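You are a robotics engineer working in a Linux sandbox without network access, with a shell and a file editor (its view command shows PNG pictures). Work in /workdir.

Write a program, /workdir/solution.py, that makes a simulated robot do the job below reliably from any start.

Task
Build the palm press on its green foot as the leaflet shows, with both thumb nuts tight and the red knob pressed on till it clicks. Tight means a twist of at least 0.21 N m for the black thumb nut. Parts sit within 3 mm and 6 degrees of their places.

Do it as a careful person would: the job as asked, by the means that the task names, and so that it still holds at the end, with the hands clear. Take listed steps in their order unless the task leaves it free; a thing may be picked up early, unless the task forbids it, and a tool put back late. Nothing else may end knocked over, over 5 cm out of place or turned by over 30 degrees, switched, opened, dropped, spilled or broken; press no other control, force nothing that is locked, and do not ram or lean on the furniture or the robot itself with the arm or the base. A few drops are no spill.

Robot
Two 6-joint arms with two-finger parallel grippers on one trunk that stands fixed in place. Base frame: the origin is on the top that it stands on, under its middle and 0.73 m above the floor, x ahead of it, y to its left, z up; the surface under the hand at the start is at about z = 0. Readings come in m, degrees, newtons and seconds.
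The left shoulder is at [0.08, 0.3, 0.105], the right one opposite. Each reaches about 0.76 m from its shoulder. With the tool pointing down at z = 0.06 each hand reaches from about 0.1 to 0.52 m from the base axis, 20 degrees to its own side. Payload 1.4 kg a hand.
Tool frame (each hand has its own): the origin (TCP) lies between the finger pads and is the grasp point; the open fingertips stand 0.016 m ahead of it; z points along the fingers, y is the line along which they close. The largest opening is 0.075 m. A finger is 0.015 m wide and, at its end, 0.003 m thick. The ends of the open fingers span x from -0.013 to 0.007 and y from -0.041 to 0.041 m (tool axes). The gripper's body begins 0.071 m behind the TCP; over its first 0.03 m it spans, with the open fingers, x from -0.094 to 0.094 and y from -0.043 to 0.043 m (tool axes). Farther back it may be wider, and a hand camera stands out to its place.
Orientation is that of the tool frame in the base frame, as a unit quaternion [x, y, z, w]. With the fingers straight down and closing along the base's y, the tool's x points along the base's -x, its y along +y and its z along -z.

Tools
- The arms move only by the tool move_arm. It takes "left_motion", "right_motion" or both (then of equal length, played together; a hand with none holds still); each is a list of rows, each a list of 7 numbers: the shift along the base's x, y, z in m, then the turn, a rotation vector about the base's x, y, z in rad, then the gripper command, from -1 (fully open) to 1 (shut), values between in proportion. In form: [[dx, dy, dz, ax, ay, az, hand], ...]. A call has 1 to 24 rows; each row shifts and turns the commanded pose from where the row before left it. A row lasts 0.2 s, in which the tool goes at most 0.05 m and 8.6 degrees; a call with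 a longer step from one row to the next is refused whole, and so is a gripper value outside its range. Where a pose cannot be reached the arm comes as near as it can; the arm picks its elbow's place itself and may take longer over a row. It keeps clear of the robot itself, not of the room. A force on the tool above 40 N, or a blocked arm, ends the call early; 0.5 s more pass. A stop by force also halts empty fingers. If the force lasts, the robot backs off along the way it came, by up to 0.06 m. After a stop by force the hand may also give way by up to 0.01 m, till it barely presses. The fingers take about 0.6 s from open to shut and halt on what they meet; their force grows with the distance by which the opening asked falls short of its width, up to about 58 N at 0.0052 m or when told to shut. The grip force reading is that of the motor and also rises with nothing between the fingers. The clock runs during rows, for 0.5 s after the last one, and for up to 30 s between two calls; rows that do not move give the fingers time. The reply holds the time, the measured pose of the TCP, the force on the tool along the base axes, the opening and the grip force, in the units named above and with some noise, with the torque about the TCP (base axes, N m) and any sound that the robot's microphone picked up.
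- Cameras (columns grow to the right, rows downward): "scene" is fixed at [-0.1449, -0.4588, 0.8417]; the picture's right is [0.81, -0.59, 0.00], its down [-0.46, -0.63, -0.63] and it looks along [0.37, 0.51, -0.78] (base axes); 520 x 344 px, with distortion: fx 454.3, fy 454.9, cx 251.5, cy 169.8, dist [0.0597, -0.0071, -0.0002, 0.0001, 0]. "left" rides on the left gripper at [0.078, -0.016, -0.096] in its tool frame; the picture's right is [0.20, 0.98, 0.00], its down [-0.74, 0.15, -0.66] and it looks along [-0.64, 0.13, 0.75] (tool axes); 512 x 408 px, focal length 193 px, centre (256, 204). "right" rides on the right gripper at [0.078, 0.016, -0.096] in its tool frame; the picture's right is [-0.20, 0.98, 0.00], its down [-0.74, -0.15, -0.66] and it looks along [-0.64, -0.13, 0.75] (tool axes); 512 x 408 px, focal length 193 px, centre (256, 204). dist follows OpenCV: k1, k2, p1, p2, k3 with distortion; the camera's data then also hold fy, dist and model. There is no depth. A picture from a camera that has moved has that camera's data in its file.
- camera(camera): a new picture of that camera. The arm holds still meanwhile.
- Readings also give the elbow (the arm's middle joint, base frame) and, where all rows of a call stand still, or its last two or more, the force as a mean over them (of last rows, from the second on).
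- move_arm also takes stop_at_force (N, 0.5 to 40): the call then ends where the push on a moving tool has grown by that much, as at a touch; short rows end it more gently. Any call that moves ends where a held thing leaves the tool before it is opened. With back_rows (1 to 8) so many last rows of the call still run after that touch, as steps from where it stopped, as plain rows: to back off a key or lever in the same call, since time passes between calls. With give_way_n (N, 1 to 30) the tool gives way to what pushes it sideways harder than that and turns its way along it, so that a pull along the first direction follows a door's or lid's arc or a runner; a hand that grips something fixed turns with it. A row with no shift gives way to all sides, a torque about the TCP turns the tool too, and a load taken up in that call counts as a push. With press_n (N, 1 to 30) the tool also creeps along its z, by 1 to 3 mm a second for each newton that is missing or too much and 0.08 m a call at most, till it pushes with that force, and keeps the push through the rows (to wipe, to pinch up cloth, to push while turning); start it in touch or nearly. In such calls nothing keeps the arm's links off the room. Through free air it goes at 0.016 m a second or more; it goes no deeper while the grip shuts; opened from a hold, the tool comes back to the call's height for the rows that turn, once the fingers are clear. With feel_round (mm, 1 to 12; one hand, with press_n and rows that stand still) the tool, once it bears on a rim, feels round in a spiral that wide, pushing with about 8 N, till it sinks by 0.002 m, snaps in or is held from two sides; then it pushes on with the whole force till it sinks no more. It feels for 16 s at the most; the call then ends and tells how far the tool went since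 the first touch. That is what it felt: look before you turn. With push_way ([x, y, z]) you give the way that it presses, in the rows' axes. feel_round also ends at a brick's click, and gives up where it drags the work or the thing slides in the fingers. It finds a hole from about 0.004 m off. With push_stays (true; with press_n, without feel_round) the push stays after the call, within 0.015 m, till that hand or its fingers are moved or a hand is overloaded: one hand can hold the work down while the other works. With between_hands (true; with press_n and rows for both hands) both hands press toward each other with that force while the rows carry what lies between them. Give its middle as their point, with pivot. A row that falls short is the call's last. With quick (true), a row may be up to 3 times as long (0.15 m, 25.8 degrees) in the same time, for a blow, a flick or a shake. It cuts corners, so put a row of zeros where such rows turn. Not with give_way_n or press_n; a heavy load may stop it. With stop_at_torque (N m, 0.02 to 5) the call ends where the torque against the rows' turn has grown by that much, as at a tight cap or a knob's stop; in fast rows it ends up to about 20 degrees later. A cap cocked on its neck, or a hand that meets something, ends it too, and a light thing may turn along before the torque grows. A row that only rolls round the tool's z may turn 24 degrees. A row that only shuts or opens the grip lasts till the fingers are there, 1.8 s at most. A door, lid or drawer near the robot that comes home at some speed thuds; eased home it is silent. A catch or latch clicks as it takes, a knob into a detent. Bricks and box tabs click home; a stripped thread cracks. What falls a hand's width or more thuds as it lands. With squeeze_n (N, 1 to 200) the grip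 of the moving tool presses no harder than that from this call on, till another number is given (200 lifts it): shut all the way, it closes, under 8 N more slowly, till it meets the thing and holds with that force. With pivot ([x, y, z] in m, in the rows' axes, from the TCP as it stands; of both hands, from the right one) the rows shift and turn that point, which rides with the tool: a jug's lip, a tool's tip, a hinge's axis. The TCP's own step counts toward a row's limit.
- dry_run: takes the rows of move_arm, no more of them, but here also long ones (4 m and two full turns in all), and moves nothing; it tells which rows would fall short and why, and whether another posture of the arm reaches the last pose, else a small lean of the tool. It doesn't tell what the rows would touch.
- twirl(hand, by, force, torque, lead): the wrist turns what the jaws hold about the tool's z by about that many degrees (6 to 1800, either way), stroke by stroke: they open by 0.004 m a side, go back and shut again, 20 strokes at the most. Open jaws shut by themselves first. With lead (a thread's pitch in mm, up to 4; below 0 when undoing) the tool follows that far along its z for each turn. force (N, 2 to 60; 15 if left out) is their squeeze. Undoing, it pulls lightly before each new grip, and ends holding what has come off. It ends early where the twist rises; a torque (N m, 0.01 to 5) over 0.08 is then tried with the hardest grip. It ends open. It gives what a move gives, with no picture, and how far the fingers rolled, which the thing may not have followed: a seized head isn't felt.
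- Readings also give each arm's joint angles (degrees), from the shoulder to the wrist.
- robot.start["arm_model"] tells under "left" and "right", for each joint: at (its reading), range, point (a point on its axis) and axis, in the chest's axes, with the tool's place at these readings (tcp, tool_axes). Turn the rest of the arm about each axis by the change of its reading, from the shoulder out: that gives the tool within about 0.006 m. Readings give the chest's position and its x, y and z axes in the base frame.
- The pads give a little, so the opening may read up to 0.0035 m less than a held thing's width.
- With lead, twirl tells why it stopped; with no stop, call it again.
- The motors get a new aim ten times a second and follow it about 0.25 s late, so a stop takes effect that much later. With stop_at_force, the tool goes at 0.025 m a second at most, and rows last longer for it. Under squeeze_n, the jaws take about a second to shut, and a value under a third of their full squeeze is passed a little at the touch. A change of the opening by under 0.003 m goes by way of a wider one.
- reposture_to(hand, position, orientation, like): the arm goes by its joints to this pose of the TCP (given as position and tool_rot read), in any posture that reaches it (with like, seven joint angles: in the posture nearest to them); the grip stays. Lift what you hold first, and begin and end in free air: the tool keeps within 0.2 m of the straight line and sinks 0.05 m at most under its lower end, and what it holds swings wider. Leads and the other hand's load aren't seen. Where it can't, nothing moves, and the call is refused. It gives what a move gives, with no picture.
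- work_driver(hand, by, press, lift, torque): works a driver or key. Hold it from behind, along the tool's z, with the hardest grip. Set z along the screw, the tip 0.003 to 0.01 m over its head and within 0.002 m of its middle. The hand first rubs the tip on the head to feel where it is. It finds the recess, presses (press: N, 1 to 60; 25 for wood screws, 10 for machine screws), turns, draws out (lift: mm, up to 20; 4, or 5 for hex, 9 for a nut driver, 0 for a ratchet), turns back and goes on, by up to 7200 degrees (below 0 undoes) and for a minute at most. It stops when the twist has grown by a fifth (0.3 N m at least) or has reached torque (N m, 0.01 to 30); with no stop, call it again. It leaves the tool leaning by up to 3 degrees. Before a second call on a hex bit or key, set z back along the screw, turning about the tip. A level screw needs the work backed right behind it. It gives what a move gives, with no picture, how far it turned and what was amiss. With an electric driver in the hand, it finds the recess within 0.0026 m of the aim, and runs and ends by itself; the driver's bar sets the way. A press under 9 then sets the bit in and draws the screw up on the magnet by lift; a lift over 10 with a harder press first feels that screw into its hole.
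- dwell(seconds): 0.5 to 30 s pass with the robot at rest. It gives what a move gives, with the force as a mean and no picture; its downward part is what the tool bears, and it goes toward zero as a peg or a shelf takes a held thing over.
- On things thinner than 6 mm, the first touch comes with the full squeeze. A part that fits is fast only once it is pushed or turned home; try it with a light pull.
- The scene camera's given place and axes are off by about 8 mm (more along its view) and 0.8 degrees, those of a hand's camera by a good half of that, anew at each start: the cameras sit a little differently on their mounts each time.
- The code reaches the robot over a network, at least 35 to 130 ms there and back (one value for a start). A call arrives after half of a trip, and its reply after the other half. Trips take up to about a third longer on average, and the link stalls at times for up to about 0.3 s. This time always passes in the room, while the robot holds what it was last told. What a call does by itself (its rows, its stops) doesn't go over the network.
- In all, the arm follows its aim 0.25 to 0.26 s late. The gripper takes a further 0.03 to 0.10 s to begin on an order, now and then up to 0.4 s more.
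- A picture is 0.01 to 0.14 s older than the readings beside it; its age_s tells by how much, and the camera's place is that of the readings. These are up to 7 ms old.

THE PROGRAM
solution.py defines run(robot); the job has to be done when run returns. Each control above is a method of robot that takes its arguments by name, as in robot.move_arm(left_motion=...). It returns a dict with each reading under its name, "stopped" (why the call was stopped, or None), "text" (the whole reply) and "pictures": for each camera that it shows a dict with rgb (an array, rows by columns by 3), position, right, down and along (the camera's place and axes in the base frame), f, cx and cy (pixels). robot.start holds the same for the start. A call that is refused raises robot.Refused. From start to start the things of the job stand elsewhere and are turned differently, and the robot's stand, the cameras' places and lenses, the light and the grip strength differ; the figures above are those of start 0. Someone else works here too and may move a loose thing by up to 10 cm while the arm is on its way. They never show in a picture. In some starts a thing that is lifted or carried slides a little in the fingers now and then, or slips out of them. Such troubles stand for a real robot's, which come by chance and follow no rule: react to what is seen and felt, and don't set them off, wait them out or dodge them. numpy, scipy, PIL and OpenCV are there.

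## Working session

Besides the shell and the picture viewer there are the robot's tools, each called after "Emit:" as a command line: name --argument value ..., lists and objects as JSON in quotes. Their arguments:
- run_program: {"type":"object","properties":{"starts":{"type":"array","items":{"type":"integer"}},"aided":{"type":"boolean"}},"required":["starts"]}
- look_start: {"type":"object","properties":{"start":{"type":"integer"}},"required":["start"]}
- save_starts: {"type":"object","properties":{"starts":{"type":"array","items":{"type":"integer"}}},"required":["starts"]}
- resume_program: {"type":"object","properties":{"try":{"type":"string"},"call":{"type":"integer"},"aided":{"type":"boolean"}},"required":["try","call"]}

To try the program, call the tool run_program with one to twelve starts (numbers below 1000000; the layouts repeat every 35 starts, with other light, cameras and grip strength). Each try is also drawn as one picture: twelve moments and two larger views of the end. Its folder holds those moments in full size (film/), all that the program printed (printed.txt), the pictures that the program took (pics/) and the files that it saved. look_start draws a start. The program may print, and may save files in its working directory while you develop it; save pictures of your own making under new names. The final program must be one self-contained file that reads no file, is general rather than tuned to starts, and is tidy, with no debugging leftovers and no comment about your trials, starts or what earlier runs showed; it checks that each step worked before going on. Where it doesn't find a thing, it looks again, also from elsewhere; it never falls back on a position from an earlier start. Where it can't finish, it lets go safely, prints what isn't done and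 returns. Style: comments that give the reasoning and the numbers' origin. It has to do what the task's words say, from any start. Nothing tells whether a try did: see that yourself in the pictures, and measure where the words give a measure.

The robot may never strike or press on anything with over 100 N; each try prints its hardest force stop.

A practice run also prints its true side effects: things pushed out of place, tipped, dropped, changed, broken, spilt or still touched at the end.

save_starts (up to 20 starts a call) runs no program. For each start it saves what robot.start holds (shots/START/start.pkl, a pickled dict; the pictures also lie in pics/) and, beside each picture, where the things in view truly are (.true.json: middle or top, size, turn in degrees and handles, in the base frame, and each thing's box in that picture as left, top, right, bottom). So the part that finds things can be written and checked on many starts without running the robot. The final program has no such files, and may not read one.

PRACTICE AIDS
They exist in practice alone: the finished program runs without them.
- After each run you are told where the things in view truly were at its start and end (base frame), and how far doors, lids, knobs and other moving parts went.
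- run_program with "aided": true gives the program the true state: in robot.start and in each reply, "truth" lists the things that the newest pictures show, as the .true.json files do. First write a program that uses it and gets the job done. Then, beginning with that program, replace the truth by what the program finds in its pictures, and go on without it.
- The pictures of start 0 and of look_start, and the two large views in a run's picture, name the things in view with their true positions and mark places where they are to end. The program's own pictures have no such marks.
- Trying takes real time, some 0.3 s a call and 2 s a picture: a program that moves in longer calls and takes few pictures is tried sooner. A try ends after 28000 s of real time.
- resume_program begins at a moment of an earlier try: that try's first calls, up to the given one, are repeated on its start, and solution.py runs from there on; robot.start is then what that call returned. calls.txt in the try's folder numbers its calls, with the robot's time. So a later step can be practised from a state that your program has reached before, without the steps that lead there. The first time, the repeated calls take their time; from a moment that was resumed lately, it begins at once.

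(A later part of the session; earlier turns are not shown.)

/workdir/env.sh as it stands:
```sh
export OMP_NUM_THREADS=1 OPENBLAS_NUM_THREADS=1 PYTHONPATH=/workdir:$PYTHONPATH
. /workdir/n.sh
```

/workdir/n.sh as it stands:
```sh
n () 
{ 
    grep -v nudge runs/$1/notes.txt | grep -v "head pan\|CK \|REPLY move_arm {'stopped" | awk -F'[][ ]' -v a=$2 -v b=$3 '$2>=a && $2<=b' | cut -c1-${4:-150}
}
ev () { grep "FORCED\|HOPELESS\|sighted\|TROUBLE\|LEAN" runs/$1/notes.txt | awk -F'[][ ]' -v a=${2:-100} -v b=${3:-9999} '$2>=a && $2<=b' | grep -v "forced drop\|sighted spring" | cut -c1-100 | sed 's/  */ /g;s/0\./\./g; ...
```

Emit:
run_program --starts '[227,229,234,236,238,239,240,241,242,243,244,213]'

```text
start 227: the program ran to its end; ended at 1028 s after 575 calls; force stops 0; side effects: none; picture: runs/039_start227/film.png
truly, at the start (base frame, m): brass nest die middle [0.151, 0.11, 0.01], turned 92.0 degrees; spacer sleeve middle [0.104, -0.021, 0.038], turned 67.0 degrees; spacer sleeve middle [0.434, 0.037, 0.038], turned 175.0 degrees; green press bridge middle [0.4, -0.461, 0.012], turned 21.0 degrees; return spring middle [0.151, -0.196, 0.008], turned 62.0 degrees; steel ram middle [0.366, -0.266, 0.051], turned 77.0 degrees; black thumb nut middle [0.363, 0.018, 0.008], turned -157.0 degrees; black thumb nut middle [0.172, -0.266, 0.008], turned -106.0 degrees; red palm knob middle [0.41, -0.124, 0.016], turned 138.0 degrees; short steel spring coils middle [0.387, 0.227, 0.016], slid to 0.0 (shut 0.0, open 0.007); ram holder middle [0.38, -0.355, 0.019], turned -90.0 degrees; short steel spring middle [0.387, 0.227, 0.009], turned 90.0 degrees; short steel spring coils middle [0.349, 0.227, 0.016], slid to 0.0 (shut 0.0, open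 0.007); short steel spring middle [0.349, 0.227, 0.009], turned 90.0 degrees; short steel spring coils middle [0.311, 0.227, 0.016], slid to 0.0 (shut 0.0, open 0.007); big plunger middle [0.387, 0.183, 0.016], turned -60.0 degrees
truly, at the end (base frame, m): brass nest die middle [0.279, -0.14, 0.02], turned 102.0 degrees; spacer sleeve middle [0.28, -0.091, 0.056], turned 18.0 degrees; spacer sleeve middle [0.28, -0.19, 0.056], turned 166.0 degrees; green press bridge middle [0.28, -0.14, 0.105], turned 90.0 degrees; steel ram middle [0.28, -0.14, 0.106], turned 109.0 degrees; black thumb nut middle [0.28, -0.19, 0.116], turned -164.0 degrees; black thumb nut middle [0.28, -0.09, 0.116], turned 71.0 degrees; red palm knob middle [0.28, -0.14, 0.162], turned 110.0 degrees; ram holder middle [0.38, -0.355, 0.019], turned -90.0 degrees; set of cord locks leaflet middle [0.544, 0.4, 0.133], turned -90.0 degrees; big plunger middle [0.311, 0.183, 0.016], turned 160.0 degrees; big plunger middle [0.349, 0.183, 0.016], turned -130.0 degrees; big plunger middle [0.273, 0.183, 0.016], turned 90.0 degrees; spring and plunger holder middle [0.33, 0.205, 0.006], turned -90.0 degrees; palm press leaflet middle [0.588, -0.199, 0.133], turned -90.0 degrees
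truly, parts that move: short steel spring coils slides from 0 (shut) to 7 (open) mm: 0 at the start, 0 to 0 on the way, 0 at the end; return spring coils slides from 0 (shut) to 14 (open) mm: 0 at the start, 0 to 4 on the way, 1.2 at the end
The press is built, both nuts are tight and the knob has clicked.

start 229: the simulator could not run this start; take another

start 234: the program ran to its end; ended at 1094 s after 593 calls; force stops 0; side effects: none; picture: runs/039_start234/film.png
truly, at the start (base frame, m): brass nest die middle [0.186, -0.113, 0.01], turned 102.0 degrees; spacer sleeve middle [0.427, 0.121, 0.038], turned -87.0 degrees; spacer sleeve middle [0.377, 0.296, 0.038], turned 50.0 degrees; green press bridge middle [0.183, 0.031, 0.012], turned -79.0 degrees; return spring middle [0.262, 0.227, 0.008], turned -68.0 degrees; steel ram middle [0.31, -0.197, 0.051], turned -141.0 degrees; black thumb nut middle [0.222, 0.177, 0.008], turned -25.0 degrees; black thumb nut middle [0.312, 0.242, 0.008], turned 17.0 degrees; red palm knob middle [0.219, -0.207, 0.016], turned 131.0 degrees; big plunger middle [0.387, 0.383, 0.016], turned -60.0 degrees; big plunger middle [0.349, 0.383, 0.016], turned -130.0 degrees; big plunger middle [0.311, 0.383, 0.016], turned 160.0 degrees; short steel spring coils middle [0.387, 0.427, 0.016], slid to 0.0 (shut 0.0, open 0.007); spring and plunger holder middle [0.33, 0.405, 0.006], turned -90.0 degrees; short steel spring coils middle [0.349, 0.427, 0.016], slid to 0.0 (shut 0.0, open 0.007); ram holder middle [0.38, -0.155, 0.019], turned -90.0 degrees
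truly, at the end (base frame, m): brass nest die middle [0.279, 0.06, 0.02], turned 91.0 degrees; spacer sleeve middle [0.281, 0.01, 0.056], turned -117.0 degrees; spacer sleeve middle [0.281, 0.11, 0.056], turned 11.0 degrees; green press bridge middle [0.28, 0.06, 0.105], turned -90.0 degrees; return spring middle [0.281, 0.06, 0.116], turned -126.0 degrees; steel ram middle [0.28, 0.061, 0.106], turned -101.0 degrees; black thumb nut middle [0.28, 0.11, 0.116], turned -50.0 degrees; black thumb nut middle [0.28, 0.01, 0.116], turned -46.0 degrees; red palm knob middle [0.28, 0.061, 0.162], turned 161.0 degrees; return spring coils middle [0.281, 0.06, 0.13], slid to 0.0012 (shut 0.0, open 0.014); big plunger middle [0.311, 0.383, 0.016], turned 160.0 degrees; big plunger middle [0.349, 0.383, 0.016], turned -130.0 degrees; big plunger middle [0.273, 0.383, 0.016], turned 90.0 degrees; big plunger middle [0.387, 0.383, 0.016], turned -60.0 degrees; spring and plunger holder middle [0.33, 0.405, 0.006], turned -90.0 degrees; ram holder middle [0.38, -0.155, 0.019], turned -90.0 degrees
truly, parts that move: short steel spring coils slides from 0 (shut) to 7 (open) mm: 0 at the start, 0 to 0 on the way, 0 at the end; return spring coils slides from 0 (shut) to 14 (open) mm: 0 at the start, 0 to 4.2 on the way, 1.2 at the end
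The press is built, both nuts are tight and the knob has clicked.

start 236: the program ran to its end; ended at 1182 s after 658 calls; force stops 0; side effects: none; picture: runs/039_start236/film.png
truly, at the start (base frame, m): brass nest die middle [0.214, 0.207, 0.01], turned 161.0 degrees; spacer sleeve middle [0.402, 0.241, 0.038], turned -77.0 degrees; spacer sleeve middle [0.241, 0.318, 0.038], turned -59.0 degrees; green press bridge middle [0.152, 0.054, 0.012], turned -13.0 degrees; return spring middle [0.114, -0.148, 0.008], turned 143.0 degrees; steel ram middle [0.395, 0.018, 0.051], turned 109.0 degrees; black thumb nut middle [0.324, 0.232, 0.008], turned -46.0 degrees; black thumb nut middle [0.372, 0.145, 0.008], turned -38.0 degrees; red palm knob middle [0.291, -0.079, 0.016], turned -154.0 degrees; big plunger middle [0.387, 0.383, 0.016], turned -60.0 degrees; big plunger middle [0.349, 0.383, 0.016], turned -130.0 degrees; big plunger middle [0.311, 0.383, 0.016], turned 160.0 degrees; short steel spring coils middle [0.387, 0.427, 0.016], slid to 0.0 (shut 0.0, open 0.007); spring and plunger holder middle [0.33, 0.405, 0.006], turned -90.0 degrees; short steel spring middle [0.387, 0.427, 0.009], turned 90.0 degrees; short steel spring coils middle [0.349, 0.427, 0.016], slid to 0.0 (shut 0.0, open 0.007)
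truly, at the end (base frame, m): brass nest die middle [0.28, 0.06, 0.02], turned -71.0 degrees; spacer sleeve middle [0.281, 0.01, 0.055], turned -117.0 degrees; spacer sleeve middle [0.279, 0.11, 0.056], turned -63.0 degrees; green press bridge middle [0.28, 0.06, 0.105], turned -90.0 degrees; return spring middle [0.279, 0.06, 0.116], turned -149.0 degrees; steel ram middle [0.279, 0.061, 0.106], turned 105.0 degrees; black thumb nut middle [0.28, 0.01, 0.116], turned -113.0 degrees; black thumb nut middle [0.28, 0.11, 0.116], turned -74.0 degrees; red palm knob middle [0.279, 0.061, 0.162], turned 167.0 degrees; return spring coils middle [0.279, 0.06, 0.13], slid to 0.0012 (shut 0.0, open 0.014); big plunger middle [0.311, 0.383, 0.016], turned 160.0 degrees; big plunger middle [0.349, 0.383, 0.016], turned -130.0 degrees; big plunger middle [0.273, 0.383, 0.016], turned 90.0 degrees; big plunger middle [0.387, 0.383, 0.016], turned -60.0 degrees; spring and plunger holder middle [0.33, 0.405, 0.006], turned -90.0 degrees; ram holder middle [0.38, -0.155, 0.019], turned -90.0 degrees
truly, parts that move: short steel spring coils slides from 0 (shut) to 7 (open) mm: 0 at the start, 0 to 0 on the way, 0 at the end; return spring coils slides from 0 (shut) to 14 (open) mm: 0 at the start, 0 to 1.6 on the way, 1.2 at the end
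the die is not where it was expected
the right hand does not get where it is sent
the spring stands loose and may have been knocked
the ram is not seen in the fingers
right arm: stopped in row 1 (right hand): the held thing left the tool; the commanded pose is now the measured one
the ram has slipped out of the fingers
The press is built, both nuts are tight and the knob has clicked.

start 238: the program ran to its end; ended at 1113 s after 606 calls; force stops 0; side effects: none; picture: runs/039_start238/film.png
truly, at the start (base frame, m): brass nest die middle [0.275, 0.207, 0.01], turned 64.0 degrees; spacer sleeve middle [0.194, 0.102, 0.038], turned 119.0 degrees; spacer sleeve middle [0.337, -0.009, 0.038], turned 42.0 degrees; green press bridge middle [0.345, -0.158, 0.012], turned -10.0 degrees; return spring middle [0.236, -0.202, 0.008], turned 80.0 degrees; steel ram middle [0.101, -0.151, 0.051], turned 169.0 degrees; black thumb nut middle [0.301, 0.132, 0.008], turned 55.0 degrees; black thumb nut middle [0.369, 0.098, 0.008], turned 143.0 degrees; red palm knob middle [0.209, 0.037, 0.016], turned -48.0 degrees; big plunger middle [0.387, 0.283, 0.016], turned -60.0 degrees; short steel spring coils middle [0.387, 0.327, 0.016], slid to 0.0 (shut 0.0, open 0.007); big plunger middle [0.349, 0.283, 0.016], turned -130.0 degrees; short steel spring middle [0.387, 0.327, 0.009], turned 90.0 degrees; ram holder middle [0.38, -0.255, 0.019], turned -90.0 degrees; short steel spring coils middle [0.349, 0.327, 0.016], slid to 0.0 (shut 0.0, open 0.007); short steel spring middle [0.349, 0.327, 0.009], turned 90.0 degrees
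truly, at the end (base frame, m): brass nest die middle [0.28, -0.04, 0.02], turned -36.0 degrees; spacer sleeve middle [0.28, -0.091, 0.055], turned 90.0 degrees; green press bridge middle [0.28, -0.04, 0.105], turned 90.0 degrees; return spring middle [0.28, -0.04, 0.116], turned 101.0 degrees; steel ram middle [0.28, -0.04, 0.106], turned -151.0 degrees; black thumb nut middle [0.28, -0.09, 0.116], turned -2.0 degrees; black thumb nut middle [0.28, 0.01, 0.116], turned 95.0 degrees; red palm knob middle [0.28, -0.04, 0.162], turned -68.0 degrees; big plunger middle [0.311, 0.283, 0.016], turned 160.0 degrees; big plunger middle [0.349, 0.283, 0.016], turned -130.0 degrees; big plunger middle [0.273, 0.283, 0.016], turned 90.0 degrees; ram holder middle [0.38, -0.255, 0.019], turned -90.0 degrees; big plunger middle [0.387, 0.283, 0.016], turned -60.0 degrees; return spring coils middle [0.28, -0.04, 0.13], slid to 0.0012 (shut 0.0, open 0.014); spring and plunger holder middle [0.33, 0.305, 0.006], turned -90.0 degrees; set of cord locks leaflet middle [0.544, 0.5, 0.133], turned -90.0 degrees
truly, parts that move: short steel spring coils slides from 0 (shut) to 7 (open) mm: 0 at the start, 0 to 0 on the way, 0 at the end; return spring coils slides from 0 (shut) to 14 (open) mm: 0 at the start, 0 to 2 on the way, 1.2 at the end
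right arm: stopped in row 11 (right hand): the held thing left the tool; the commanded pose is now the measured one
the bridge has slipped out of the fingers
the left hand does not get where it is sent
The press is built, both nuts are tight and the knob has clicked.

start 239: the program ran to its end; ended at 1088 s after 603 calls; force stops 0; side effects: none; picture: runs/039_start239/film.png
truly, at the start (base frame, m): brass nest die middle [0.207, 0.129, 0.01], turned -143.0 degrees; spacer sleeve middle [0.096, 0.013, 0.038], turned 116.0 degrees; spacer sleeve middle [0.373, 0.03, 0.038], turned -91.0 degrees; green press bridge middle [0.253, -0.131, 0.012], turned 3.0 degrees; return spring middle [0.319, -0.029, 0.008], turned 31.0 degrees; steel ram middle [0.166, -0.056, 0.051], turned 61.0 degrees; black thumb nut middle [0.14, 0.155, 0.008], turned 0.0 degrees; black thumb nut middle [0.291, 0.022, 0.008], turned 77.0 degrees; red palm knob middle [0.256, -0.201, 0.016], turned 156.0 degrees; big plunger middle [0.337, 0.333, 0.016], turned -60.0 degrees; ram holder middle [0.33, -0.205, 0.019], turned -90.0 degrees; short steel spring coils middle [0.337, 0.377, 0.016], slid to 0.0 (shut 0.0, open 0.007); big plunger middle [0.299, 0.333, 0.016], turned -130.0 degrees; short steel spring middle [0.337, 0.377, 0.009], turned 90.0 degrees; short steel spring coils middle [0.299, 0.377, 0.016], slid to 0.0 (shut 0.0, open 0.007); short steel spring middle [0.299, 0.377, 0.009], turned 90.0 degrees
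truly, at the end (base frame, m): brass nest die middle [0.23, 0.01, 0.02], turned -134.0 degrees; spacer sleeve middle [0.23, 0.06, 0.056], turned 153.0 degrees; spacer sleeve middle [0.23, -0.039, 0.055], turned -112.0 degrees; green press bridge middle [0.23, 0.009, 0.105], turned 90.0 degrees; return spring middle [0.23, 0.009, 0.116], turned 39.0 degrees; steel ram middle [0.23, 0.009, 0.106], turned 62.0 degrees; black thumb nut middle [0.23, 0.06, 0.116], turned -25.0 degrees; black thumb nut middle [0.23, -0.04, 0.116], turned -13.0 degrees; red palm knob middle [0.23, 0.009, 0.162], turned -125.0 degrees; big plunger middle [0.299, 0.333, 0.016], turned -130.0 degrees; big plunger middle [0.337, 0.333, 0.016], turned -60.0 degrees; ram holder middle [0.33, -0.205, 0.019], turned -90.0 degrees; big plunger middle [0.261, 0.333, 0.016], turned 160.0 degrees; big plunger middle [0.223, 0.333, 0.016], turned 90.0 degrees; spring and plunger holder middle [0.28, 0.355, 0.006], turned -90.0 degrees; return spring coils middle [0.23, 0.009, 0.13], slid to 0.0012 (shut 0.0, open 0.014)
truly, parts that move: short steel spring coils slides from 0 (shut) to 7 (open) mm: 0 at the start, 0 to 0 on the way, 0 at the end; return spring coils slides from 0 (shut) to 14 (open) mm: 0 at the start, 0 to 4.7 on the way, 1.2 at the end
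the ram is not seen in the fingers
right arm: stopped in row 1 (right hand): the held thing left the tool; the commanded pose is now the measured one
the ram has slipped out of the fingers
the spring stands loose and may have been knocked
The press is built, both nuts are tight and the knob has clicked.

start 240: the program ran to its end; ended at 1202 s after 632 calls; force stops 0; side effects: none; picture: runs/039_start240/film.png
truly, at the start (base frame, m): brass nest die middle [0.43, 0.054, 0.01], turned 54.0 degrees; spacer sleeve middle [0.354, 0.172, 0.038], turned 86.0 degrees; spacer sleeve middle [0.267, 0.387, 0.038], turned -39.0 degrees; green press bridge middle [0.305, 0.046, 0.012], turned -175.0 degrees; return spring middle [0.352, -0.115, 0.008], turned 92.0 degrees; steel ram middle [0.434, 0.158, 0.051], turned 81.0 degrees; black thumb nut middle [0.46, 0.323, 0.008], turned -11.0 degrees; black thumb nut middle [0.375, 0.278, 0.008], turned -1.0 degrees; red palm knob middle [0.149, 0.069, 0.016], turned 46.0 degrees; return spring coils middle [0.352, -0.115, 0.023], slid to 0.0 (shut 0.0, open 0.014); big plunger middle [0.387, 0.483, 0.016], turned -60.0 degrees; big plunger middle [0.349, 0.483, 0.016], turned -130.0 degrees; big plunger middle [0.311, 0.483, 0.016], turned 160.0 degrees; spring and plunger holder middle [0.33, 0.505, 0.006], turned -90.0 degrees; short steel spring coils middle [0.387, 0.527, 0.016], slid to 0.0 (shut 0.0, open 0.007); short steel spring coils middle [0.349, 0.527, 0.016], slid to 0.0 (shut 0.0, open 0.007)
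truly, at the end (base frame, m): brass nest die middle [0.281, 0.16, 0.02], turned 76.0 degrees; spacer sleeve middle [0.28, 0.21, 0.056], turned 118.0 degrees; spacer sleeve middle [0.28, 0.11, 0.056], turned -111.0 degrees; green press bridge middle [0.28, 0.16, 0.105], turned 91.0 degrees; return spring middle [0.28, 0.161, 0.116], turned 121.0 degrees; steel ram middle [0.28, 0.16, 0.106], turned 79.0 degrees; black thumb nut middle [0.28, 0.11, 0.116], turned -95.0 degrees; black thumb nut middle [0.28, 0.21, 0.116], turned -34.0 degrees; red palm knob middle [0.28, 0.16, 0.162], turned 95.0 degrees; return spring coils middle [0.28, 0.161, 0.13], slid to 0.0012 (shut 0.0, open 0.014); big plunger middle [0.311, 0.483, 0.016], turned 160.0 degrees; big plunger middle [0.349, 0.483, 0.016], turned -130.0 degrees; big plunger middle [0.387, 0.483, 0.016], turned -60.0 degrees; spring and plunger holder middle [0.33, 0.505, 0.006], turned -90.0 degrees; palm press leaflet middle [0.567, 0.057, 0.133], turned -91.0 degrees; ram holder middle [0.38, -0.055, 0.019], turned -90.0 degrees
truly, parts that move: return spring coils slides from 0 (shut) to 14 (open) mm: 0 at the start, 0 to 1.7 on the way, 1.2 at the end; short steel spring coils slides from 0 (shut) to 7 (open) mm: 0 at the start, 0 to 0 on the way, 0 at the end
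the nut is not where it was expected
The press is built, both nuts are tight and the knob has clicked.

start 241: the program ran to its end; ended at 1089 s after 612 calls; force stops 0; side effects: none; picture: runs/039_start241/film.png
truly, at the start (base frame, m): brass nest die middle [0.403, 0.097, 0.01], turned -122.0 degrees; spacer sleeve middle [0.351, 0.3, 0.038], turned 161.0 degrees; spacer sleeve middle [0.421, 0.171, 0.038], turned -98.0 degrees; green press bridge middle [0.177, -0.015, 0.012], turned 142.0 degrees; return spring middle [0.405, -0.134, 0.008], turned 6.0 degrees; steel ram middle [0.339, 0.014, 0.051], turned 94.0 degrees; black thumb nut middle [0.177, 0.149, 0.008], turned -56.0 degrees; black thumb nut middle [0.167, 0.26, 0.008], turned -5.0 degrees; red palm knob middle [0.195, -0.132, 0.016], turned 158.0 degrees; return spring coils middle [0.405, -0.134, 0.023], slid to 0.0 (shut 0.0, open 0.014); big plunger middle [0.387, 0.483, 0.016], turned -60.0 degrees; big plunger middle [0.349, 0.483, 0.016], turned -130.0 degrees; big plunger middle [0.311, 0.483, 0.016], turned 160.0 degrees; big plunger middle [0.273, 0.483, 0.016], turned 90.0 degrees; spring and plunger holder middle [0.33, 0.505, 0.006], turned -90.0 degrees; short steel spring coils middle [0.387, 0.527, 0.016], slid to 0.0 (shut 0.0, open 0.007)
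truly, at the end (base frame, m): brass nest die middle [0.28, 0.16, 0.02], turned -1.0 degrees; spacer sleeve middle [0.281, 0.11, 0.056], turned 116.0 degrees; spacer sleeve middle [0.28, 0.211, 0.055], turned -79.0 degrees; green press bridge middle [0.28, 0.159, 0.105], turned 90.0 degrees; return spring middle [0.281, 0.16, 0.116], turned 35.0 degrees; steel ram middle [0.28, 0.159, 0.106], turned 85.0 degrees; black thumb nut middle [0.28, 0.11, 0.116], turned -28.0 degrees; black thumb nut middle [0.28, 0.21, 0.116], turned 18.0 degrees; red palm knob middle [0.28, 0.159, 0.162], turned -161.0 degrees; return spring coils middle [0.281, 0.16, 0.13], slid to 0.0012 (shut 0.0, open 0.014); big plunger middle [0.311, 0.483, 0.016], turned 160.0 degrees; big plunger middle [0.273, 0.483, 0.016], turned 90.0 degrees; big plunger middle [0.349, 0.483, 0.016], turned -130.0 degrees; big plunger middle [0.387, 0.483, 0.016], turned -60.0 degrees; spring and plunger holder middle [0.33, 0.505, 0.006], turned -90.0 degrees
truly, parts that move: return spring coils slides from 0 (shut) to 14 (open) mm: 0 at the start, 0 to 1.5 on the way, 1.2 at the end; short steel spring coils slides from 0 (shut) to 7 (open) mm: 0 at the start, 0 to 0 on the way, 0 at the end
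The press is built, both nuts are tight and the knob has clicked.

start 242: the program ran to its end; ended at 1096 s after 589 calls; force stops 0; side effects: none; picture: runs/039_start242/film.png
truly, at the start (base frame, m): brass nest die middle [0.418, 0.055, 0.01], turned -171.0 degrees; spacer sleeve middle [0.409, -0.068, 0.038], turned -95.0 degrees; spacer sleeve middle [0.157, 0.224, 0.038], turned -48.0 degrees; green press bridge middle [0.115, 0.03, 0.012], turned -86.0 degrees; return spring middle [0.162, -0.124, 0.008], turned 87.0 degrees; steel ram middle [0.356, -0.125, 0.051], turned -61.0 degrees; black thumb nut middle [0.28, 0.164, 0.008], turned 78.0 degrees; black thumb nut middle [0.22, -0.017, 0.008], turned -131.0 degrees; red palm knob middle [0.25, -0.338, 0.016], turned 119.0 degrees; big plunger middle [0.387, 0.333, 0.016], turned -60.0 degrees; big plunger middle [0.349, 0.333, 0.016], turned -130.0 degrees; short steel spring coils middle [0.387, 0.377, 0.016], slid to 0.0 (shut 0.0, open 0.007); short steel spring middle [0.387, 0.377, 0.009], turned 90.0 degrees; big plunger middle [0.311, 0.333, 0.016], turned 160.0 degrees; short steel spring coils middle [0.349, 0.377, 0.016], slid to 0.0 (shut 0.0, open 0.007); spring and plunger holder middle [0.33, 0.355, 0.006], turned -90.0 degrees
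truly, at the end (base frame, m): brass nest die middle [0.279, 0.01, 0.02], turned 47.0 degrees; spacer sleeve middle [0.28, -0.039, 0.056], turned -107.0 degrees; spacer sleeve middle [0.28, 0.06, 0.055], turned -120.0 degrees; green press bridge middle [0.28, 0.01, 0.105], turned -90.0 degrees; return spring middle [0.28, 0.009, 0.116], turned 106.0 degrees; steel ram middle [0.279, 0.009, 0.106], turned -33.0 degrees; black thumb nut middle [0.28, -0.04, 0.116], turned 18.0 degrees; black thumb nut middle [0.28, 0.06, 0.116], turned -132.0 degrees; red palm knob middle [0.279, 0.009, 0.162], turned 138.0 degrees; ram holder middle [0.38, -0.205, 0.019], turned -90.0 degrees; big plunger middle [0.311, 0.333, 0.016], turned 160.0 degrees; big plunger middle [0.349, 0.333, 0.016], turned -130.0 degrees; big plunger middle [0.273, 0.333, 0.016], turned 90.0 degrees; big plunger middle [0.387, 0.333, 0.016], turned -60.0 degrees; spring and plunger holder middle [0.33, 0.355, 0.006], turned -90.0 degrees; return spring coils middle [0.28, 0.009, 0.13], slid to 0.0013 (shut 0.0, open 0.014)
truly, parts that move: short steel spring coils slides from 0 (shut) to 7 (open) mm: 0 at the start, 0 to 0 on the way, 0 at the end; return spring coils slides from 0 (shut) to 14 (open) mm: 0 at the start, 0 to 1.7 on the way, 1.3 at the end
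The press is built, both nuts are tight and the knob has clicked.

start 243: the program ran to its end; ended at 1037 s after 588 calls; force stops 0; side effects: none; picture: runs/039_start243/film.png
truly, at the start (base frame, m): brass nest die middle [0.234, 0.064, 0.01], turned 97.0 degrees; spacer sleeve middle [0.236, -0.211, 0.038], turned 55.0 degrees; spacer sleeve middle [0.364, -0.025, 0.038], turned 29.0 degrees; green press bridge middle [0.145, -0.144, 0.012], turned -177.0 degrees; steel ram middle [0.334, -0.167, 0.051], turned -46.0 degrees; black thumb nut middle [0.214, 0.195, 0.008], turned -107.0 degrees; black thumb nut middle [0.338, 0.086, 0.008], turned 74.0 degrees; red palm knob middle [0.214, -0.349, 0.016], turned 35.0 degrees; big plunger middle [0.387, 0.283, 0.016], turned -60.0 degrees; short steel spring coils middle [0.387, 0.327, 0.016], slid to 0.0 (shut 0.0, open 0.007); big plunger middle [0.349, 0.283, 0.016], turned -130.0 degrees; short steel spring middle [0.387, 0.327, 0.009], turned 90.0 degrees; ram holder middle [0.38, -0.255, 0.019], turned -90.0 degrees; short steel spring coils middle [0.349, 0.327, 0.016], slid to 0.0 (shut 0.0, open 0.007); short steel spring middle [0.349, 0.327, 0.009], turned 90.0 degrees; spring and plunger holder middle [0.33, 0.305, 0.006], turned -90.0 degrees
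truly, at the end (base frame, m): brass nest die middle [0.28, -0.04, 0.02], turned 125.0 degrees; spacer sleeve middle [0.28, 0.01, 0.055], turned 74.0 degrees; spacer sleeve middle [0.28, -0.09, 0.056], turned -2.0 degrees; green press bridge middle [0.28, -0.041, 0.105], turned -90.0 degrees; return spring middle [0.281, -0.04, 0.116], turned 99.0 degrees; black thumb nut middle [0.28, 0.01, 0.116], turned -107.0 degrees; black thumb nut middle [0.28, -0.09, 0.116], turned 29.0 degrees; red palm knob middle [0.281, -0.041, 0.162], turned 45.0 degrees; ram holder middle [0.38, -0.255, 0.019], turned -90.0 degrees; big plunger middle [0.311, 0.283, 0.016], turned 160.0 degrees; big plunger middle [0.349, 0.283, 0.016], turned -130.0 degrees; big plunger middle [0.273, 0.283, 0.016], turned 90.0 degrees; return spring coils middle [0.281, -0.04, 0.13], slid to 0.0012 (shut 0.0, open 0.014); big plunger middle [0.387, 0.283, 0.016], turned -60.0 degrees; spring and plunger holder middle [0.33, 0.305, 0.006], turned -90.0 degrees; set of cord locks leaflet middle [0.544, 0.5, 0.133], turned -90.0 degrees
truly, parts that move: short steel spring coils slides from 0 (shut) to 7 (open) mm: 0 at the start, 0 to 0 on the way, 0 at the end; return spring coils slides from 0 (shut) to 14 (open) mm: 0 at the start, 0 to 2.7 on the way, 1.2 at the end
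The press is built, both nuts are tight and the knob has clicked.

start 244: the program ran to its end; ended at 1419 s after 788 calls; force stops 0; side effects: none; picture: runs/039_start244/film.png
truly, at the start (base frame, m): brass nest die middle [0.36, 0.195, 0.01], turned -149.0 degrees; spacer sleeve middle [0.302, 0.253, 0.038], turned -124.0 degrees; spacer sleeve middle [0.371, 0.095, 0.038], turned 25.0 degrees; green press bridge middle [0.341, -0.056, 0.012], turned -143.0 degrees; return spring middle [0.223, 0.094, 0.008], turned -96.0 degrees; steel ram middle [0.393, -0.228, 0.051], turned 62.0 degrees; black thumb nut middle [0.15, 0.212, 0.008], turned 60.0 degrees; black thumb nut middle [0.155, -0.086, 0.008], turned -124.0 degrees; red palm knob middle [0.272, -0.198, 0.016], turned -176.0 degrees; big plunger middle [0.387, 0.383, 0.016], turned -60.0 degrees; big plunger middle [0.349, 0.383, 0.016], turned -130.0 degrees; big plunger middle [0.311, 0.383, 0.016], turned 160.0 degrees; short steel spring coils middle [0.387, 0.427, 0.016], slid to 0.0 (shut 0.0, open 0.007); spring and plunger holder middle [0.33, 0.405, 0.006], turned -90.0 degrees; short steel spring coils middle [0.349, 0.427, 0.016], slid to 0.0 (shut 0.0, open 0.007); ram holder middle [0.38, -0.155, 0.019], turned -90.0 degrees
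truly, at the end (base frame, m): brass nest die middle [0.28, 0.06, 0.02], turned 101.0 degrees; spacer sleeve middle [0.28, 0.011, 0.055], turned -149.0 degrees; spacer sleeve middle [0.28, 0.11, 0.055], turned 36.0 degrees; green press bridge middle [0.28, 0.061, 0.105], turned 90.0 degrees; return spring middle [0.28, 0.06, 0.116], turned -145.0 degrees; steel ram middle [0.28, 0.061, 0.106], turned 113.0 degrees; black thumb nut middle [0.28, 0.11, 0.116], turned -138.0 degrees; black thumb nut middle [0.28, 0.01, 0.116], turned -164.0 degrees; red palm knob middle [0.28, 0.061, 0.162], turned -176.0 degrees; return spring coils middle [0.28, 0.06, 0.13], slid to 0.0012 (shut 0.0, open 0.014); big plunger middle [0.311, 0.383, 0.016], turned 160.0 degrees; big plunger middle [0.349, 0.383, 0.016], turned -130.0 degrees; big plunger middle [0.273, 0.383, 0.016], turned 90.0 degrees; big plunger middle [0.387, 0.383, 0.016], turned -60.0 degrees; spring and plunger holder middle [0.33, 0.405, 0.006], turned -90.0 degrees; ram holder middle [0.38, -0.155, 0.019], turned -90.0 degrees
truly, parts that move: short steel spring coils slides from 0 (shut) to 7 (open) mm: 0 at the start, 0 to 0 on the way, 0 at the end; return spring coils slides from 0 (shut) to 14 (open) mm: 0 at the start, 0 to 4 on the way, 1.2 at the end
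the die is not seen in the fingers
left arm: stopped in row 2 (left hand): the held thing left the tool; the commanded pose is now the measured one
the die has slipped out of the fingers
the die lies the other way up
the right hand does not get where it is sent
the sleeve has slid in the fingers
the sleeve has slid in the fingers
the knob does not go in
The press is built, both nuts are tight and the knob has clicked.

start 213: the program ran to its end; ended at 1116 s after 618 calls; force stops 0; side effects: none; picture: runs/039_start213/film.png
truly, at the start (base frame, m): brass nest die middle [0.167, -0.069, 0.01], turned 137.0 degrees; spacer sleeve middle [0.386, -0.042, 0.038], turned 96.0 degrees; spacer sleeve middle [0.456, 0.336, 0.038], turned -4.0 degrees; green press bridge middle [0.248, -0.224, 0.012], turned 176.0 degrees; return spring middle [0.307, -0.16, 0.008], turned -37.0 degrees; steel ram middle [0.368, 0.137, 0.051], turned 127.0 degrees; black thumb nut middle [0.253, -0.092, 0.008], turned 121.0 degrees; black thumb nut middle [0.315, -0.101, 0.008], turned 174.0 degrees; red palm knob middle [0.431, 0.042, 0.016], turned -89.0 degrees; big plunger middle [0.387, 0.383, 0.016], turned -60.0 degrees; big plunger middle [0.349, 0.383, 0.016], turned -130.0 degrees; big plunger middle [0.311, 0.383, 0.016], turned 160.0 degrees; short steel spring coils middle [0.387, 0.427, 0.016], slid to 0.0 (shut 0.0, open 0.007); short steel spring middle [0.387, 0.427, 0.009], turned 90.0 degrees; spring and plunger holder middle [0.33, 0.405, 0.006], turned -90.0 degrees; short steel spring coils middle [0.349, 0.427, 0.016], slid to 0.0 (shut 0.0, open 0.007)
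truly, at the end (base frame, m): brass nest die middle [0.28, 0.06, 0.02], turned -43.0 degrees; spacer sleeve middle [0.28, 0.01, 0.056], turned 116.0 degrees; spacer sleeve middle [0.279, 0.11, 0.055], turned -34.0 degrees; green press bridge middle [0.279, 0.06, 0.105], turned -90.0 degrees; return spring middle [0.28, 0.06, 0.116], turned -10.0 degrees; steel ram middle [0.279, 0.06, 0.106], turned 121.0 degrees; black thumb nut middle [0.28, 0.01, 0.116], turned 103.0 degrees; black thumb nut middle [0.28, 0.11, 0.116], turned 166.0 degrees; red palm knob middle [0.279, 0.06, 0.162], turned -79.0 degrees; return spring coils middle [0.28, 0.06, 0.13], slid to 0.0012 (shut 0.0, open 0.014); big plunger middle [0.311, 0.383, 0.016], turned 160.0 degrees; big plunger middle [0.349, 0.383, 0.016], turned -130.0 degrees; big plunger middle [0.273, 0.383, 0.016], turned 90.0 degrees; big plunger middle [0.387, 0.383, 0.016], turned -60.0 degrees; spring and plunger holder middle [0.33, 0.405, 0.006], turned -90.0 degrees; ram holder middle [0.38, -0.155, 0.019], turned -90.0 degrees
truly, parts that move: short steel spring coils slides from 0 (shut) to 7 (open) mm: 0 at the start, 0 to 0 on the way, 0 at the end; return spring coils slides from 0 (shut) to 14 (open) mm: 0 at the start, 0 to 3.2 on the way, 1.2 at the end
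the ram is not seen in the fingers
left arm: stopped in row 1 (left hand): the held thing left the tool; the commanded pose is now the measured one
the ram has slipped out of the fingers
The press is built, both nuts are tight and the knob has clicked.
```

View /workdir/runs/039_start238/film.png

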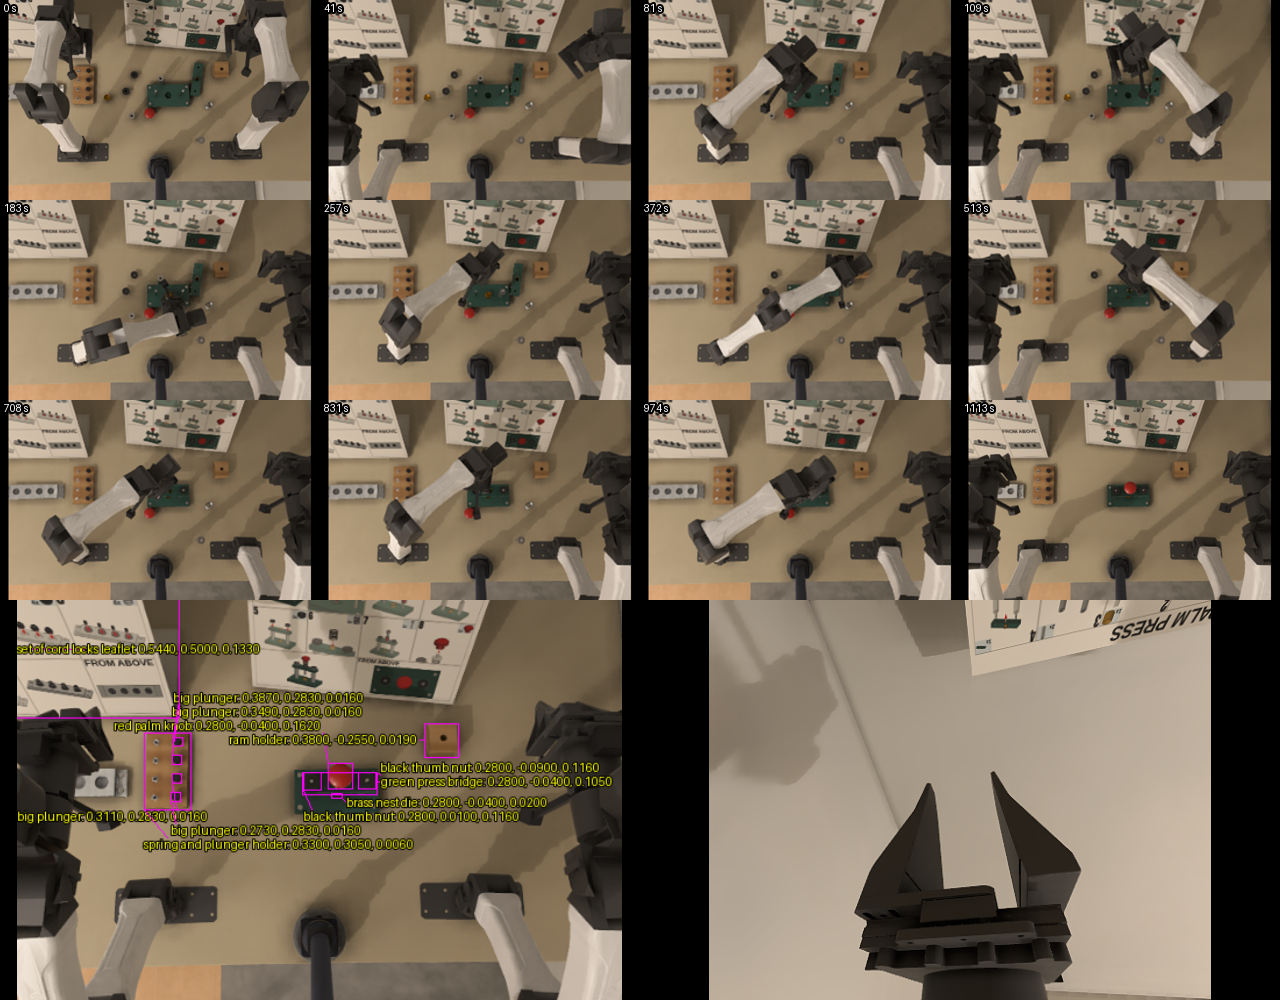

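```bash
cd /workdir && . ./env.sh; ls runs/039_start238 runs/039_start238/film; for s in 210 224; do grep -n -B14 -A1 "does not get where" runs/038_start$s/notes.txt | cut -c1-190 | grep -v nudge; done
```

```text
runs/039_start238:
calls.txt
film
film.png
pics
printed.txt
solution.py

runs/039_start238/film:
00_0s.png
01_41s.png
02_81s.png
03_109s.png
04_183s.png
05_257s.png
06_372s.png
07_513s.png
08_708s.png
09_831s.png
10_974s.png
11_1113s.png
34-[110 170s] CK trouble
35-[112 172s] travel left [0.158 0.159 0.14 ] safety 1.000 29 0 False
36-[117 181s] travel left [0.085 0.123 0.14 ] safety 1.000 11 0 False
37-[121 185s] travel left [0.274 0.158 0.14 ] safety 1.000 35 0 True
38-[124 195s] sighted die [0.149 0.159 0.01 ] 1.000 0.375 0.400 3
39-[124 195s] grasp die 0.642 right [ 0.  0. 23.] 20.000 True
40-[125 195s] travel left [0.312 0.318 0.356] safety 1.000 15 0 False
41-[130 211s] travel right [0.149 0.159 0.056] safety 1.000 21 0 False
42-[133 218s] measure die [ 0.2 -1.  -0.2] 0.376 []
47-[139 225s] not homed [1.12  0.709 6.3  ] [[-0.152 -0.216 -0.398  0.558  0.02  -0.077] [ 0.139 -0.266 -0.198  0.009 -0.634  0.056]]
48:[139 225s] TROUBLE the right hand does not get where it is sent
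49-[141 227s] CK trouble
--
296-[623 1083s] CK trouble
297-[624 1083s] travel left [0.312 0.318 0.356] safety 1.000 20 0 False
298-[627 1090s] travel right [ 0.387 -0.209  0.14 ] safety 1.000 15 0 False
299-[631 1095s] travel right [ 0.211 -0.311  0.14 ] safety 1.000 10 0 False
300-[635 1099s] travel right [ 0.187 -0.178  0.14 ] safety 1.000 31 0 False
301-[638 1108s] sighted ram [ 0.322 -0.158  0.011] 0.111 0.348 0.196 3
302-[638 1108s] grasp ram 0.187 left [ 4.  0. 86.] 41.597 True
303-[639 1108s] travel right [ 0.318 -0.306  0.365] safety 1.000 21 0 False
304-[644 1129s] travel left [ 0.347 -0.126  0.065] safety 1.000 23 0 False
305-[647 1136s] measure ram [ 2.9 -0.2 -0.1] 0.245 []
309-[652 1143s] not homed [-2.218  0.143 -9.047] [[-0.026 -0.15  -0.388 -0.15  -0.047  0.02 ] [ 0.068  0.05   0.     0.157 -0.14   0.103]]
310:[652 1143s] TROUBLE the left hand does not get where it is sent
311-[654 1145s] CK trouble
100-[213 343s] homed 6 [ 0.184 -0.64  -0.296]
101-[214 345s] gripped sleeve 21.200 54.000
102-[216 346s] held sleeve [-0.1  0.2 -0.1  0.2  0.  -0. ] 0.435 []
103-[217 346s] travel right [0.288 0.103 0.195] safety 1.000 16 0 False
104-[219 351s] held sleeve [ 0.1  0.1  0.1  0.1 -0.  -0. ] 0.420 []
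105-[220 352s] CK hover sleeve
106-[221 352s] held sleeve [-0.3  0.1  0.2  0.1 -0.1  0. ] 0.401 []
107-[221 352s] receiver [-1.038  1.043  0.023]
112-[226 358s] not homed [3.561 6.936 3.399] [[-0.275 -0.382  0.718 -0.095 -0.468  0.172] [-0.029 -0.489 -0.03  -1.716 -0.13  -0.204]]
113:[226 358s] TROUBLE the right hand does not get where it is sent
114-[229 362s] CK trouble
```

```bash
cd /workdir && sed -n 43,47p runs/038_start210/notes.txt | cut -c1-200; echo; sed -n 306,309p runs/038_start210/notes.txt | cut -c1-200; echo; sed -n 90,112p runs/038_start224/notes.txt | cut -c1-200; echo; cat runs/038_start*/notes.txt runs/034_start*/notes.txt | grep -E "\] homed" | awk '{print $4}' | sort -n | uniq -c | tr '\n' ';'; cat runs/038_start*/notes.txt runs/034_start*/notes.txt | grep -c "not homed"
```

```text
[136 221s]   nudge [ 0.894 -1.407  7.342] [ 0.    -1.118  0.     0.698 -0.551  0.   ] [ 0.143 -0.638 -1.068  1.438 -0.565  0.007]
[137 222s]   nudge [0.848 0.44  8.855] [ 0.    -1.227  0.     0.29  -0.241  0.   ] [ 0.006 -0.299 -0.99   1.486 -0.245 -0.001]
[138 224s]   nudge [ 1.062 -0.554  5.868] [ 0.    -0.899  0.     0.383 -0.478  0.   ] [ 0.04  -0.189 -1.315  1.865 -0.468 -0.003]
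[139 225s]   nudge [ 0.541 -0.485  5.903] [ 0.    -0.86   0.     0.4   -0.276  0.   ] [ 0.006 -0.307 -1.073  1.247 -0.264  0.11 ]
[139 225s] not homed [1.12  0.709 6.3  ] [[-0.152 -0.216 -0.398  0.558  0.02  -0.077] [ 0.139 -0.266 -0.198  0.009 -0.634  0.056]]

[650 1140s]   nudge [ 1.89   1.111 -0.002] [ 0.    -0.136  0.    -0.     0.795  0.   ] [-0.085  0.04   1.31  -0.576 -0.005  0.105]
[651 1141s]   nudge [-2.557  1.968 -5.808] [ 0.     0.668  0.     0.568 -0.2    0.   ] [-0.083 -1.112  1.724 -1.116 -0.121  0.004]
[652 1143s]   nudge [-2.047 -0.04   1.151] [ 0.     0.     0.     0.307 -0.572  0.   ] [-0.065  0.175  1.984 -1.696 -0.466 -0.001]
[652 1143s] not homed [-2.218  0.143 -9.047] [[-0.026 -0.15  -0.388 -0.15  -0.047  0.02 ] [ 0.068  0.05   0.     0.157 -0.14   0.103]]

[199 323s] CK done sleeve
[199 323s] grasp sleeve 0.844 right [ 0.  0. 50.] -30.000 True
[203 329s] travel right [0.15  0.159 0.112] safety 1.000 10 0 False
[205 332s] measure sleeve [0.8 0.6 0. ] 0.426 []
[208 337s]   nudge [ 3.106 -0.977  0.708] [ 0.     0.     0.     0.087 -1.076  0.   ] [-0.01   0.028  0.081 -1.443  0.219 -0.099]
[209 338s]   nudge [0.327 5.588 2.924] [ 0.    -0.135  0.    -1.314  0.254  0.   ] [ 0.02  -0.039 -0.004 -0.216 -0.139 -0.002]
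[210 340s]   nudge [0.008 1.037 0.751] [ 0.     0.     0.    -0.252  0.     0.   ] [ 0.008 -0.105  0.034  0.281  0.103 -0.001]
[211 341s]   nudge [-0.5   -1.165  0.568] [ 0.    -0.136  0.     0.334  0.088  0.   ] [ 0.002 -0.012 -0.02  -0.896 -0.012  0.   ]
[212 342s]   nudge [0.483 3.749 1.521] [ 0.     0.     0.    -0.92   0.085  0.   ] [ 0.075 -0.091  0.189 -0.834 -0.224  0.003]
[213 343s]   nudge [0.294 2.516 0.963] [ 0.     0.     0.    -0.616  0.     0.   ] [-0.018  0.002  0.034  0.113  0.094  0.001]
[213 343s] homed 6 [ 0.184 -0.64  -0.296]
[214 345s] gripped sleeve 21.200 54.000
[216 346s] held sleeve [-0.1  0.2 -0.1  0.2  0.  -0. ] 0.435 []
[217 346s] travel right [0.288 0.103 0.195] safety 1.000 16 0 False
[219 351s] held sleeve [ 0.1  0.1  0.1  0.1 -0.  -0. ] 0.420 []
[220 352s] CK hover sleeve
[221 352s] held sleeve [-0.3  0.1  0.2  0.1 -0.1  0. ] 0.401 []
[221 352s] receiver [-1.038  1.043  0.023]
[223 355s]   nudge [-2.024  0.005  1.159] [ 0.    -0.182  0.     0.185  0.47   0.   ] [ 0.225 -0.219  0.111 -1.378 -0.521 -0.103]
[224 356s]   nudge [3.477 5.344 2.956] [ 0.    -0.162  0.    -1.281 -0.101  0.   ] [-0.066 -0.135  0.008 -0.09   0.175  0.006]
[225 357s]   nudge [ 1.454 -0.311  1.146] [ 0.    -0.13   0.    -0.099 -0.377  0.   ] [ 0.094 -0.099 -0.004  0.177 -0.08   0.001]
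[226 358s]   nudge [-1.388 -0.249  0.528] [0.    0.    0.    0.177 0.288 0.   ] [ 0.011 -0.113  0.078 -1.64   0.029 -0.011]
[226 358s] not homed [3.561 6.936 3.399] [[-0.275 -0.382  0.718 -0.095 -0.468  0.172] [-0.029 -0.489 -0.03  -1.716 -0.13  -0.204]]

     81 0;    144 1;    107 2;     99 3;     72 4;     39 5;     27 6;     20 7;     13 8;      6 9;      1 10;      3 11;10
```

```bash
cd /workdir && . ./env.sh && ev 038_start210 540 900 | cut -c1-170 | head -70
```

```text
[549] TROUBLE the ram is not seen in the fingers
[550] TROUBLE right arm: stopped in row 1 (right hand): the held thing left the tool; the comma
[567] sighted ram [ .32 -.154 .011] .112 .324 .315 3
[578] TROUBLE the ram was missed by the fingers
[596] sighted ram [ .32 -.155 .011] .111 .341 .280 3
[620] TROUBLE the ram was missed by the fingers
[638] sighted ram [ .322 -.158 .011] .111 .348 .196 3
[652] TROUBLE the left hand does not get where it is sent
[689] TROUBLE the ram does not seem to sit right
[703] sighted ram [ .272 -.035 .107] 1.000 .296 .400 3
```

```bash
cd /workdir && grep -H "REFUSED" runs/038_start*/notes.txt runs/034_start*/notes.txt | cut -c1-260; grep -H "not homed" runs/038_start*/notes.txt runs/034_start*/notes.txt | cut -c6-200
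```

```text
038_start210/notes.txt:[139 225s] not homed [1.12  0.709 6.3  ] [[-0.152 -0.216 -0.398  0.558  0.02  -0.077] [ 0.139 -0.266 -0.198  0.009 -0.634  0.056]]
038_start210/notes.txt:[619 1077s] not homed [ 1.589  1.353 -2.666] [[ 0.     0.165 -0.267  0.15   1.768 -0.109] [ 0.068  0.15  -0.15  -0.356 -0.102  0.   ]]
038_start210/notes.txt:[652 1143s] not homed [-2.218  0.143 -9.047] [[-0.026 -0.15  -0.388 -0.15  -0.047  0.02 ] [ 0.068  0.05   0.     0.157 -0.14   0.103]]
038_start212/notes.txt:[182 251s] not homed [-1.065 -0.557 -0.637] [[-0.23  -0.316 -0.136  0.027  0.111 -0.059] [ 0.092 -0.088  0.074 -0.13   0.159 -0.072]]
038_start217/notes.txt:[151 229s] not homed [-0.849 -1.184 -1.106] [[-0.019 -0.12  -0.253  0.158 -0.056 -0.065] [ 0.209 -0.3   -0.073 -0.064 -0.097  0.011]]
038_start220/notes.txt:[623 1012s] not homed [-0.916 -1.46  -0.242] [[-0.309  0.056  0.155  0.401 -0.163  0.039] [ 0.036 -0.287 -0.287  0.103  0.107  0.139]]
038_start224/notes.txt:[226 358s] not homed [3.561 6.936 3.399] [[-0.275 -0.382  0.718 -0.095 -0.468  0.172] [-0.029 -0.489 -0.03  -1.716 -0.13  -0.204]]
034_start108/notes.txt:[304 447s] not homed [0.315 1.301 1.833] [[ 0.01   0.193 -0.329  0.731 -0.041  0.   ] [ 0.     0.174 -0.3    0.093 -0.012 -0.042]]
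034_start108/notes.txt:[756 1233s] not homed [ 0.159  1.147 -0.296] [[-0.02  -0.02  -1.212  0.821 -0.309 -0.07 ] [ 0.     0.531 -0.3    0.65   0.053 -0.092]]
034_start91/notes.txt:[349 488s] not homed [-0.595  1.246  0.315] [[ 0.002 -0.056 -0.366  0.019 -0.06  -0.3  ] [ 0.26   0.021 -0.095 -0.155 -0.022  0.015]]
```

```bash
cd /workdir && . ./env.sh && n 038_start210 560 700 170 | grep -v -E "travel|CK" | head -70
```

```text
[567 966s] sighted ram [ 0.32  -0.154  0.011] 0.112 0.324 0.315 3
[567 966s] grasp ram 0.376 left [-5.2  0.  60. ] -59.588 [ 0.12  -0.085 -0.001]
[575 996s] measure ram [-1.  -1.9  0. ] 0.355 []
[577 999s] homed 0 [ 0.274 -0.108  0.015]
[578 1000s] gripped ram 23.900 58.400
[578 1000s] TROUBLE the ram was missed by the fingers
[596 1029s] sighted ram [ 0.32  -0.155  0.011] 0.111 0.341 0.280 3
[596 1029s] grasp ram 0.369 left [-5.2  0.  60. ] -47.613 [ 0.12  -0.085 -0.001]
[605 1060s] measure ram [-0.2 -0.1  0. ] 0.329 []
[619 1077s] not homed [ 1.589  1.353 -2.666] [[ 0.     0.165 -0.267  0.15   1.768 -0.109] [ 0.068  0.15  -0.15  -0.356 -0.102  0.   ]]
[620 1079s] gripped ram 25.200 54.600
[620 1079s] TROUBLE the ram was missed by the fingers
[638 1108s] sighted ram [ 0.322 -0.158  0.011] 0.111 0.348 0.196 3
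[638 1108s] grasp ram 0.187 left [ 4.  0. 86.] 41.597 True
[647 1136s] measure ram [ 2.9 -0.2 -0.1] 0.245 []
[652 1143s] not homed [-2.218  0.143 -9.047] [[-0.026 -0.15  -0.388 -0.15  -0.047  0.02 ] [ 0.068  0.05   0.     0.157 -0.14   0.103]]
[652 1143s] TROUBLE the left hand does not get where it is sent
[654 1145s] grasp ram 0.382 right [-4.  0. 86.] -83.652 True
[663 1158s] measure ram [-3.5 -0.4 -0. ] 0.336 []
[665 1161s] homed 0 [ 0.26  -0.219 -0.945]
[666 1163s] gripped ram 26.700 57.600
[668 1164s] held ram [-1.3  0.3  0.6  0.1  0.6  0. ] 0.364 []
[671 1169s] held ram [ 0.3  0.1  0.1  0.  -0.1  0. ] 0.458 []
[673 1171s] held ram [ 0.1 -0.   0.1 -0.  -0.  -0. ] 0.476 []
[673 1171s] receiver [0. 0. 0.]
[675 1174s] homed 2 [ 0.534 -0.074  0.206]
[679 1179s] homed 3 [ 0.087 -0.295 -0.463]
[679 1179s] hover [-0.432 -0.123 64.463] [-0.122  0.135  0.067]
[680 1181s] tap ram 0 2.907 [-2.2, -2.4, -0.1]
[683 1185s] homed 2 [ 0.149 -0.189  0.796]
[683 1185s] hover [-0.608 -0.259 63.204] [-0.004  0.057  0.134]
[684 1186s] tap ram 1 3.141 [-2.0, -2.4, 2.5]
[685 1189s] home ram 0 0.444 [-0.3, -0.8, 0.9]
[689 1193s] measure ram [ 5.8  4.2 -0.4] 0.247 []
[689 1193s] TROUBLE the ram does not seem to sit right
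```

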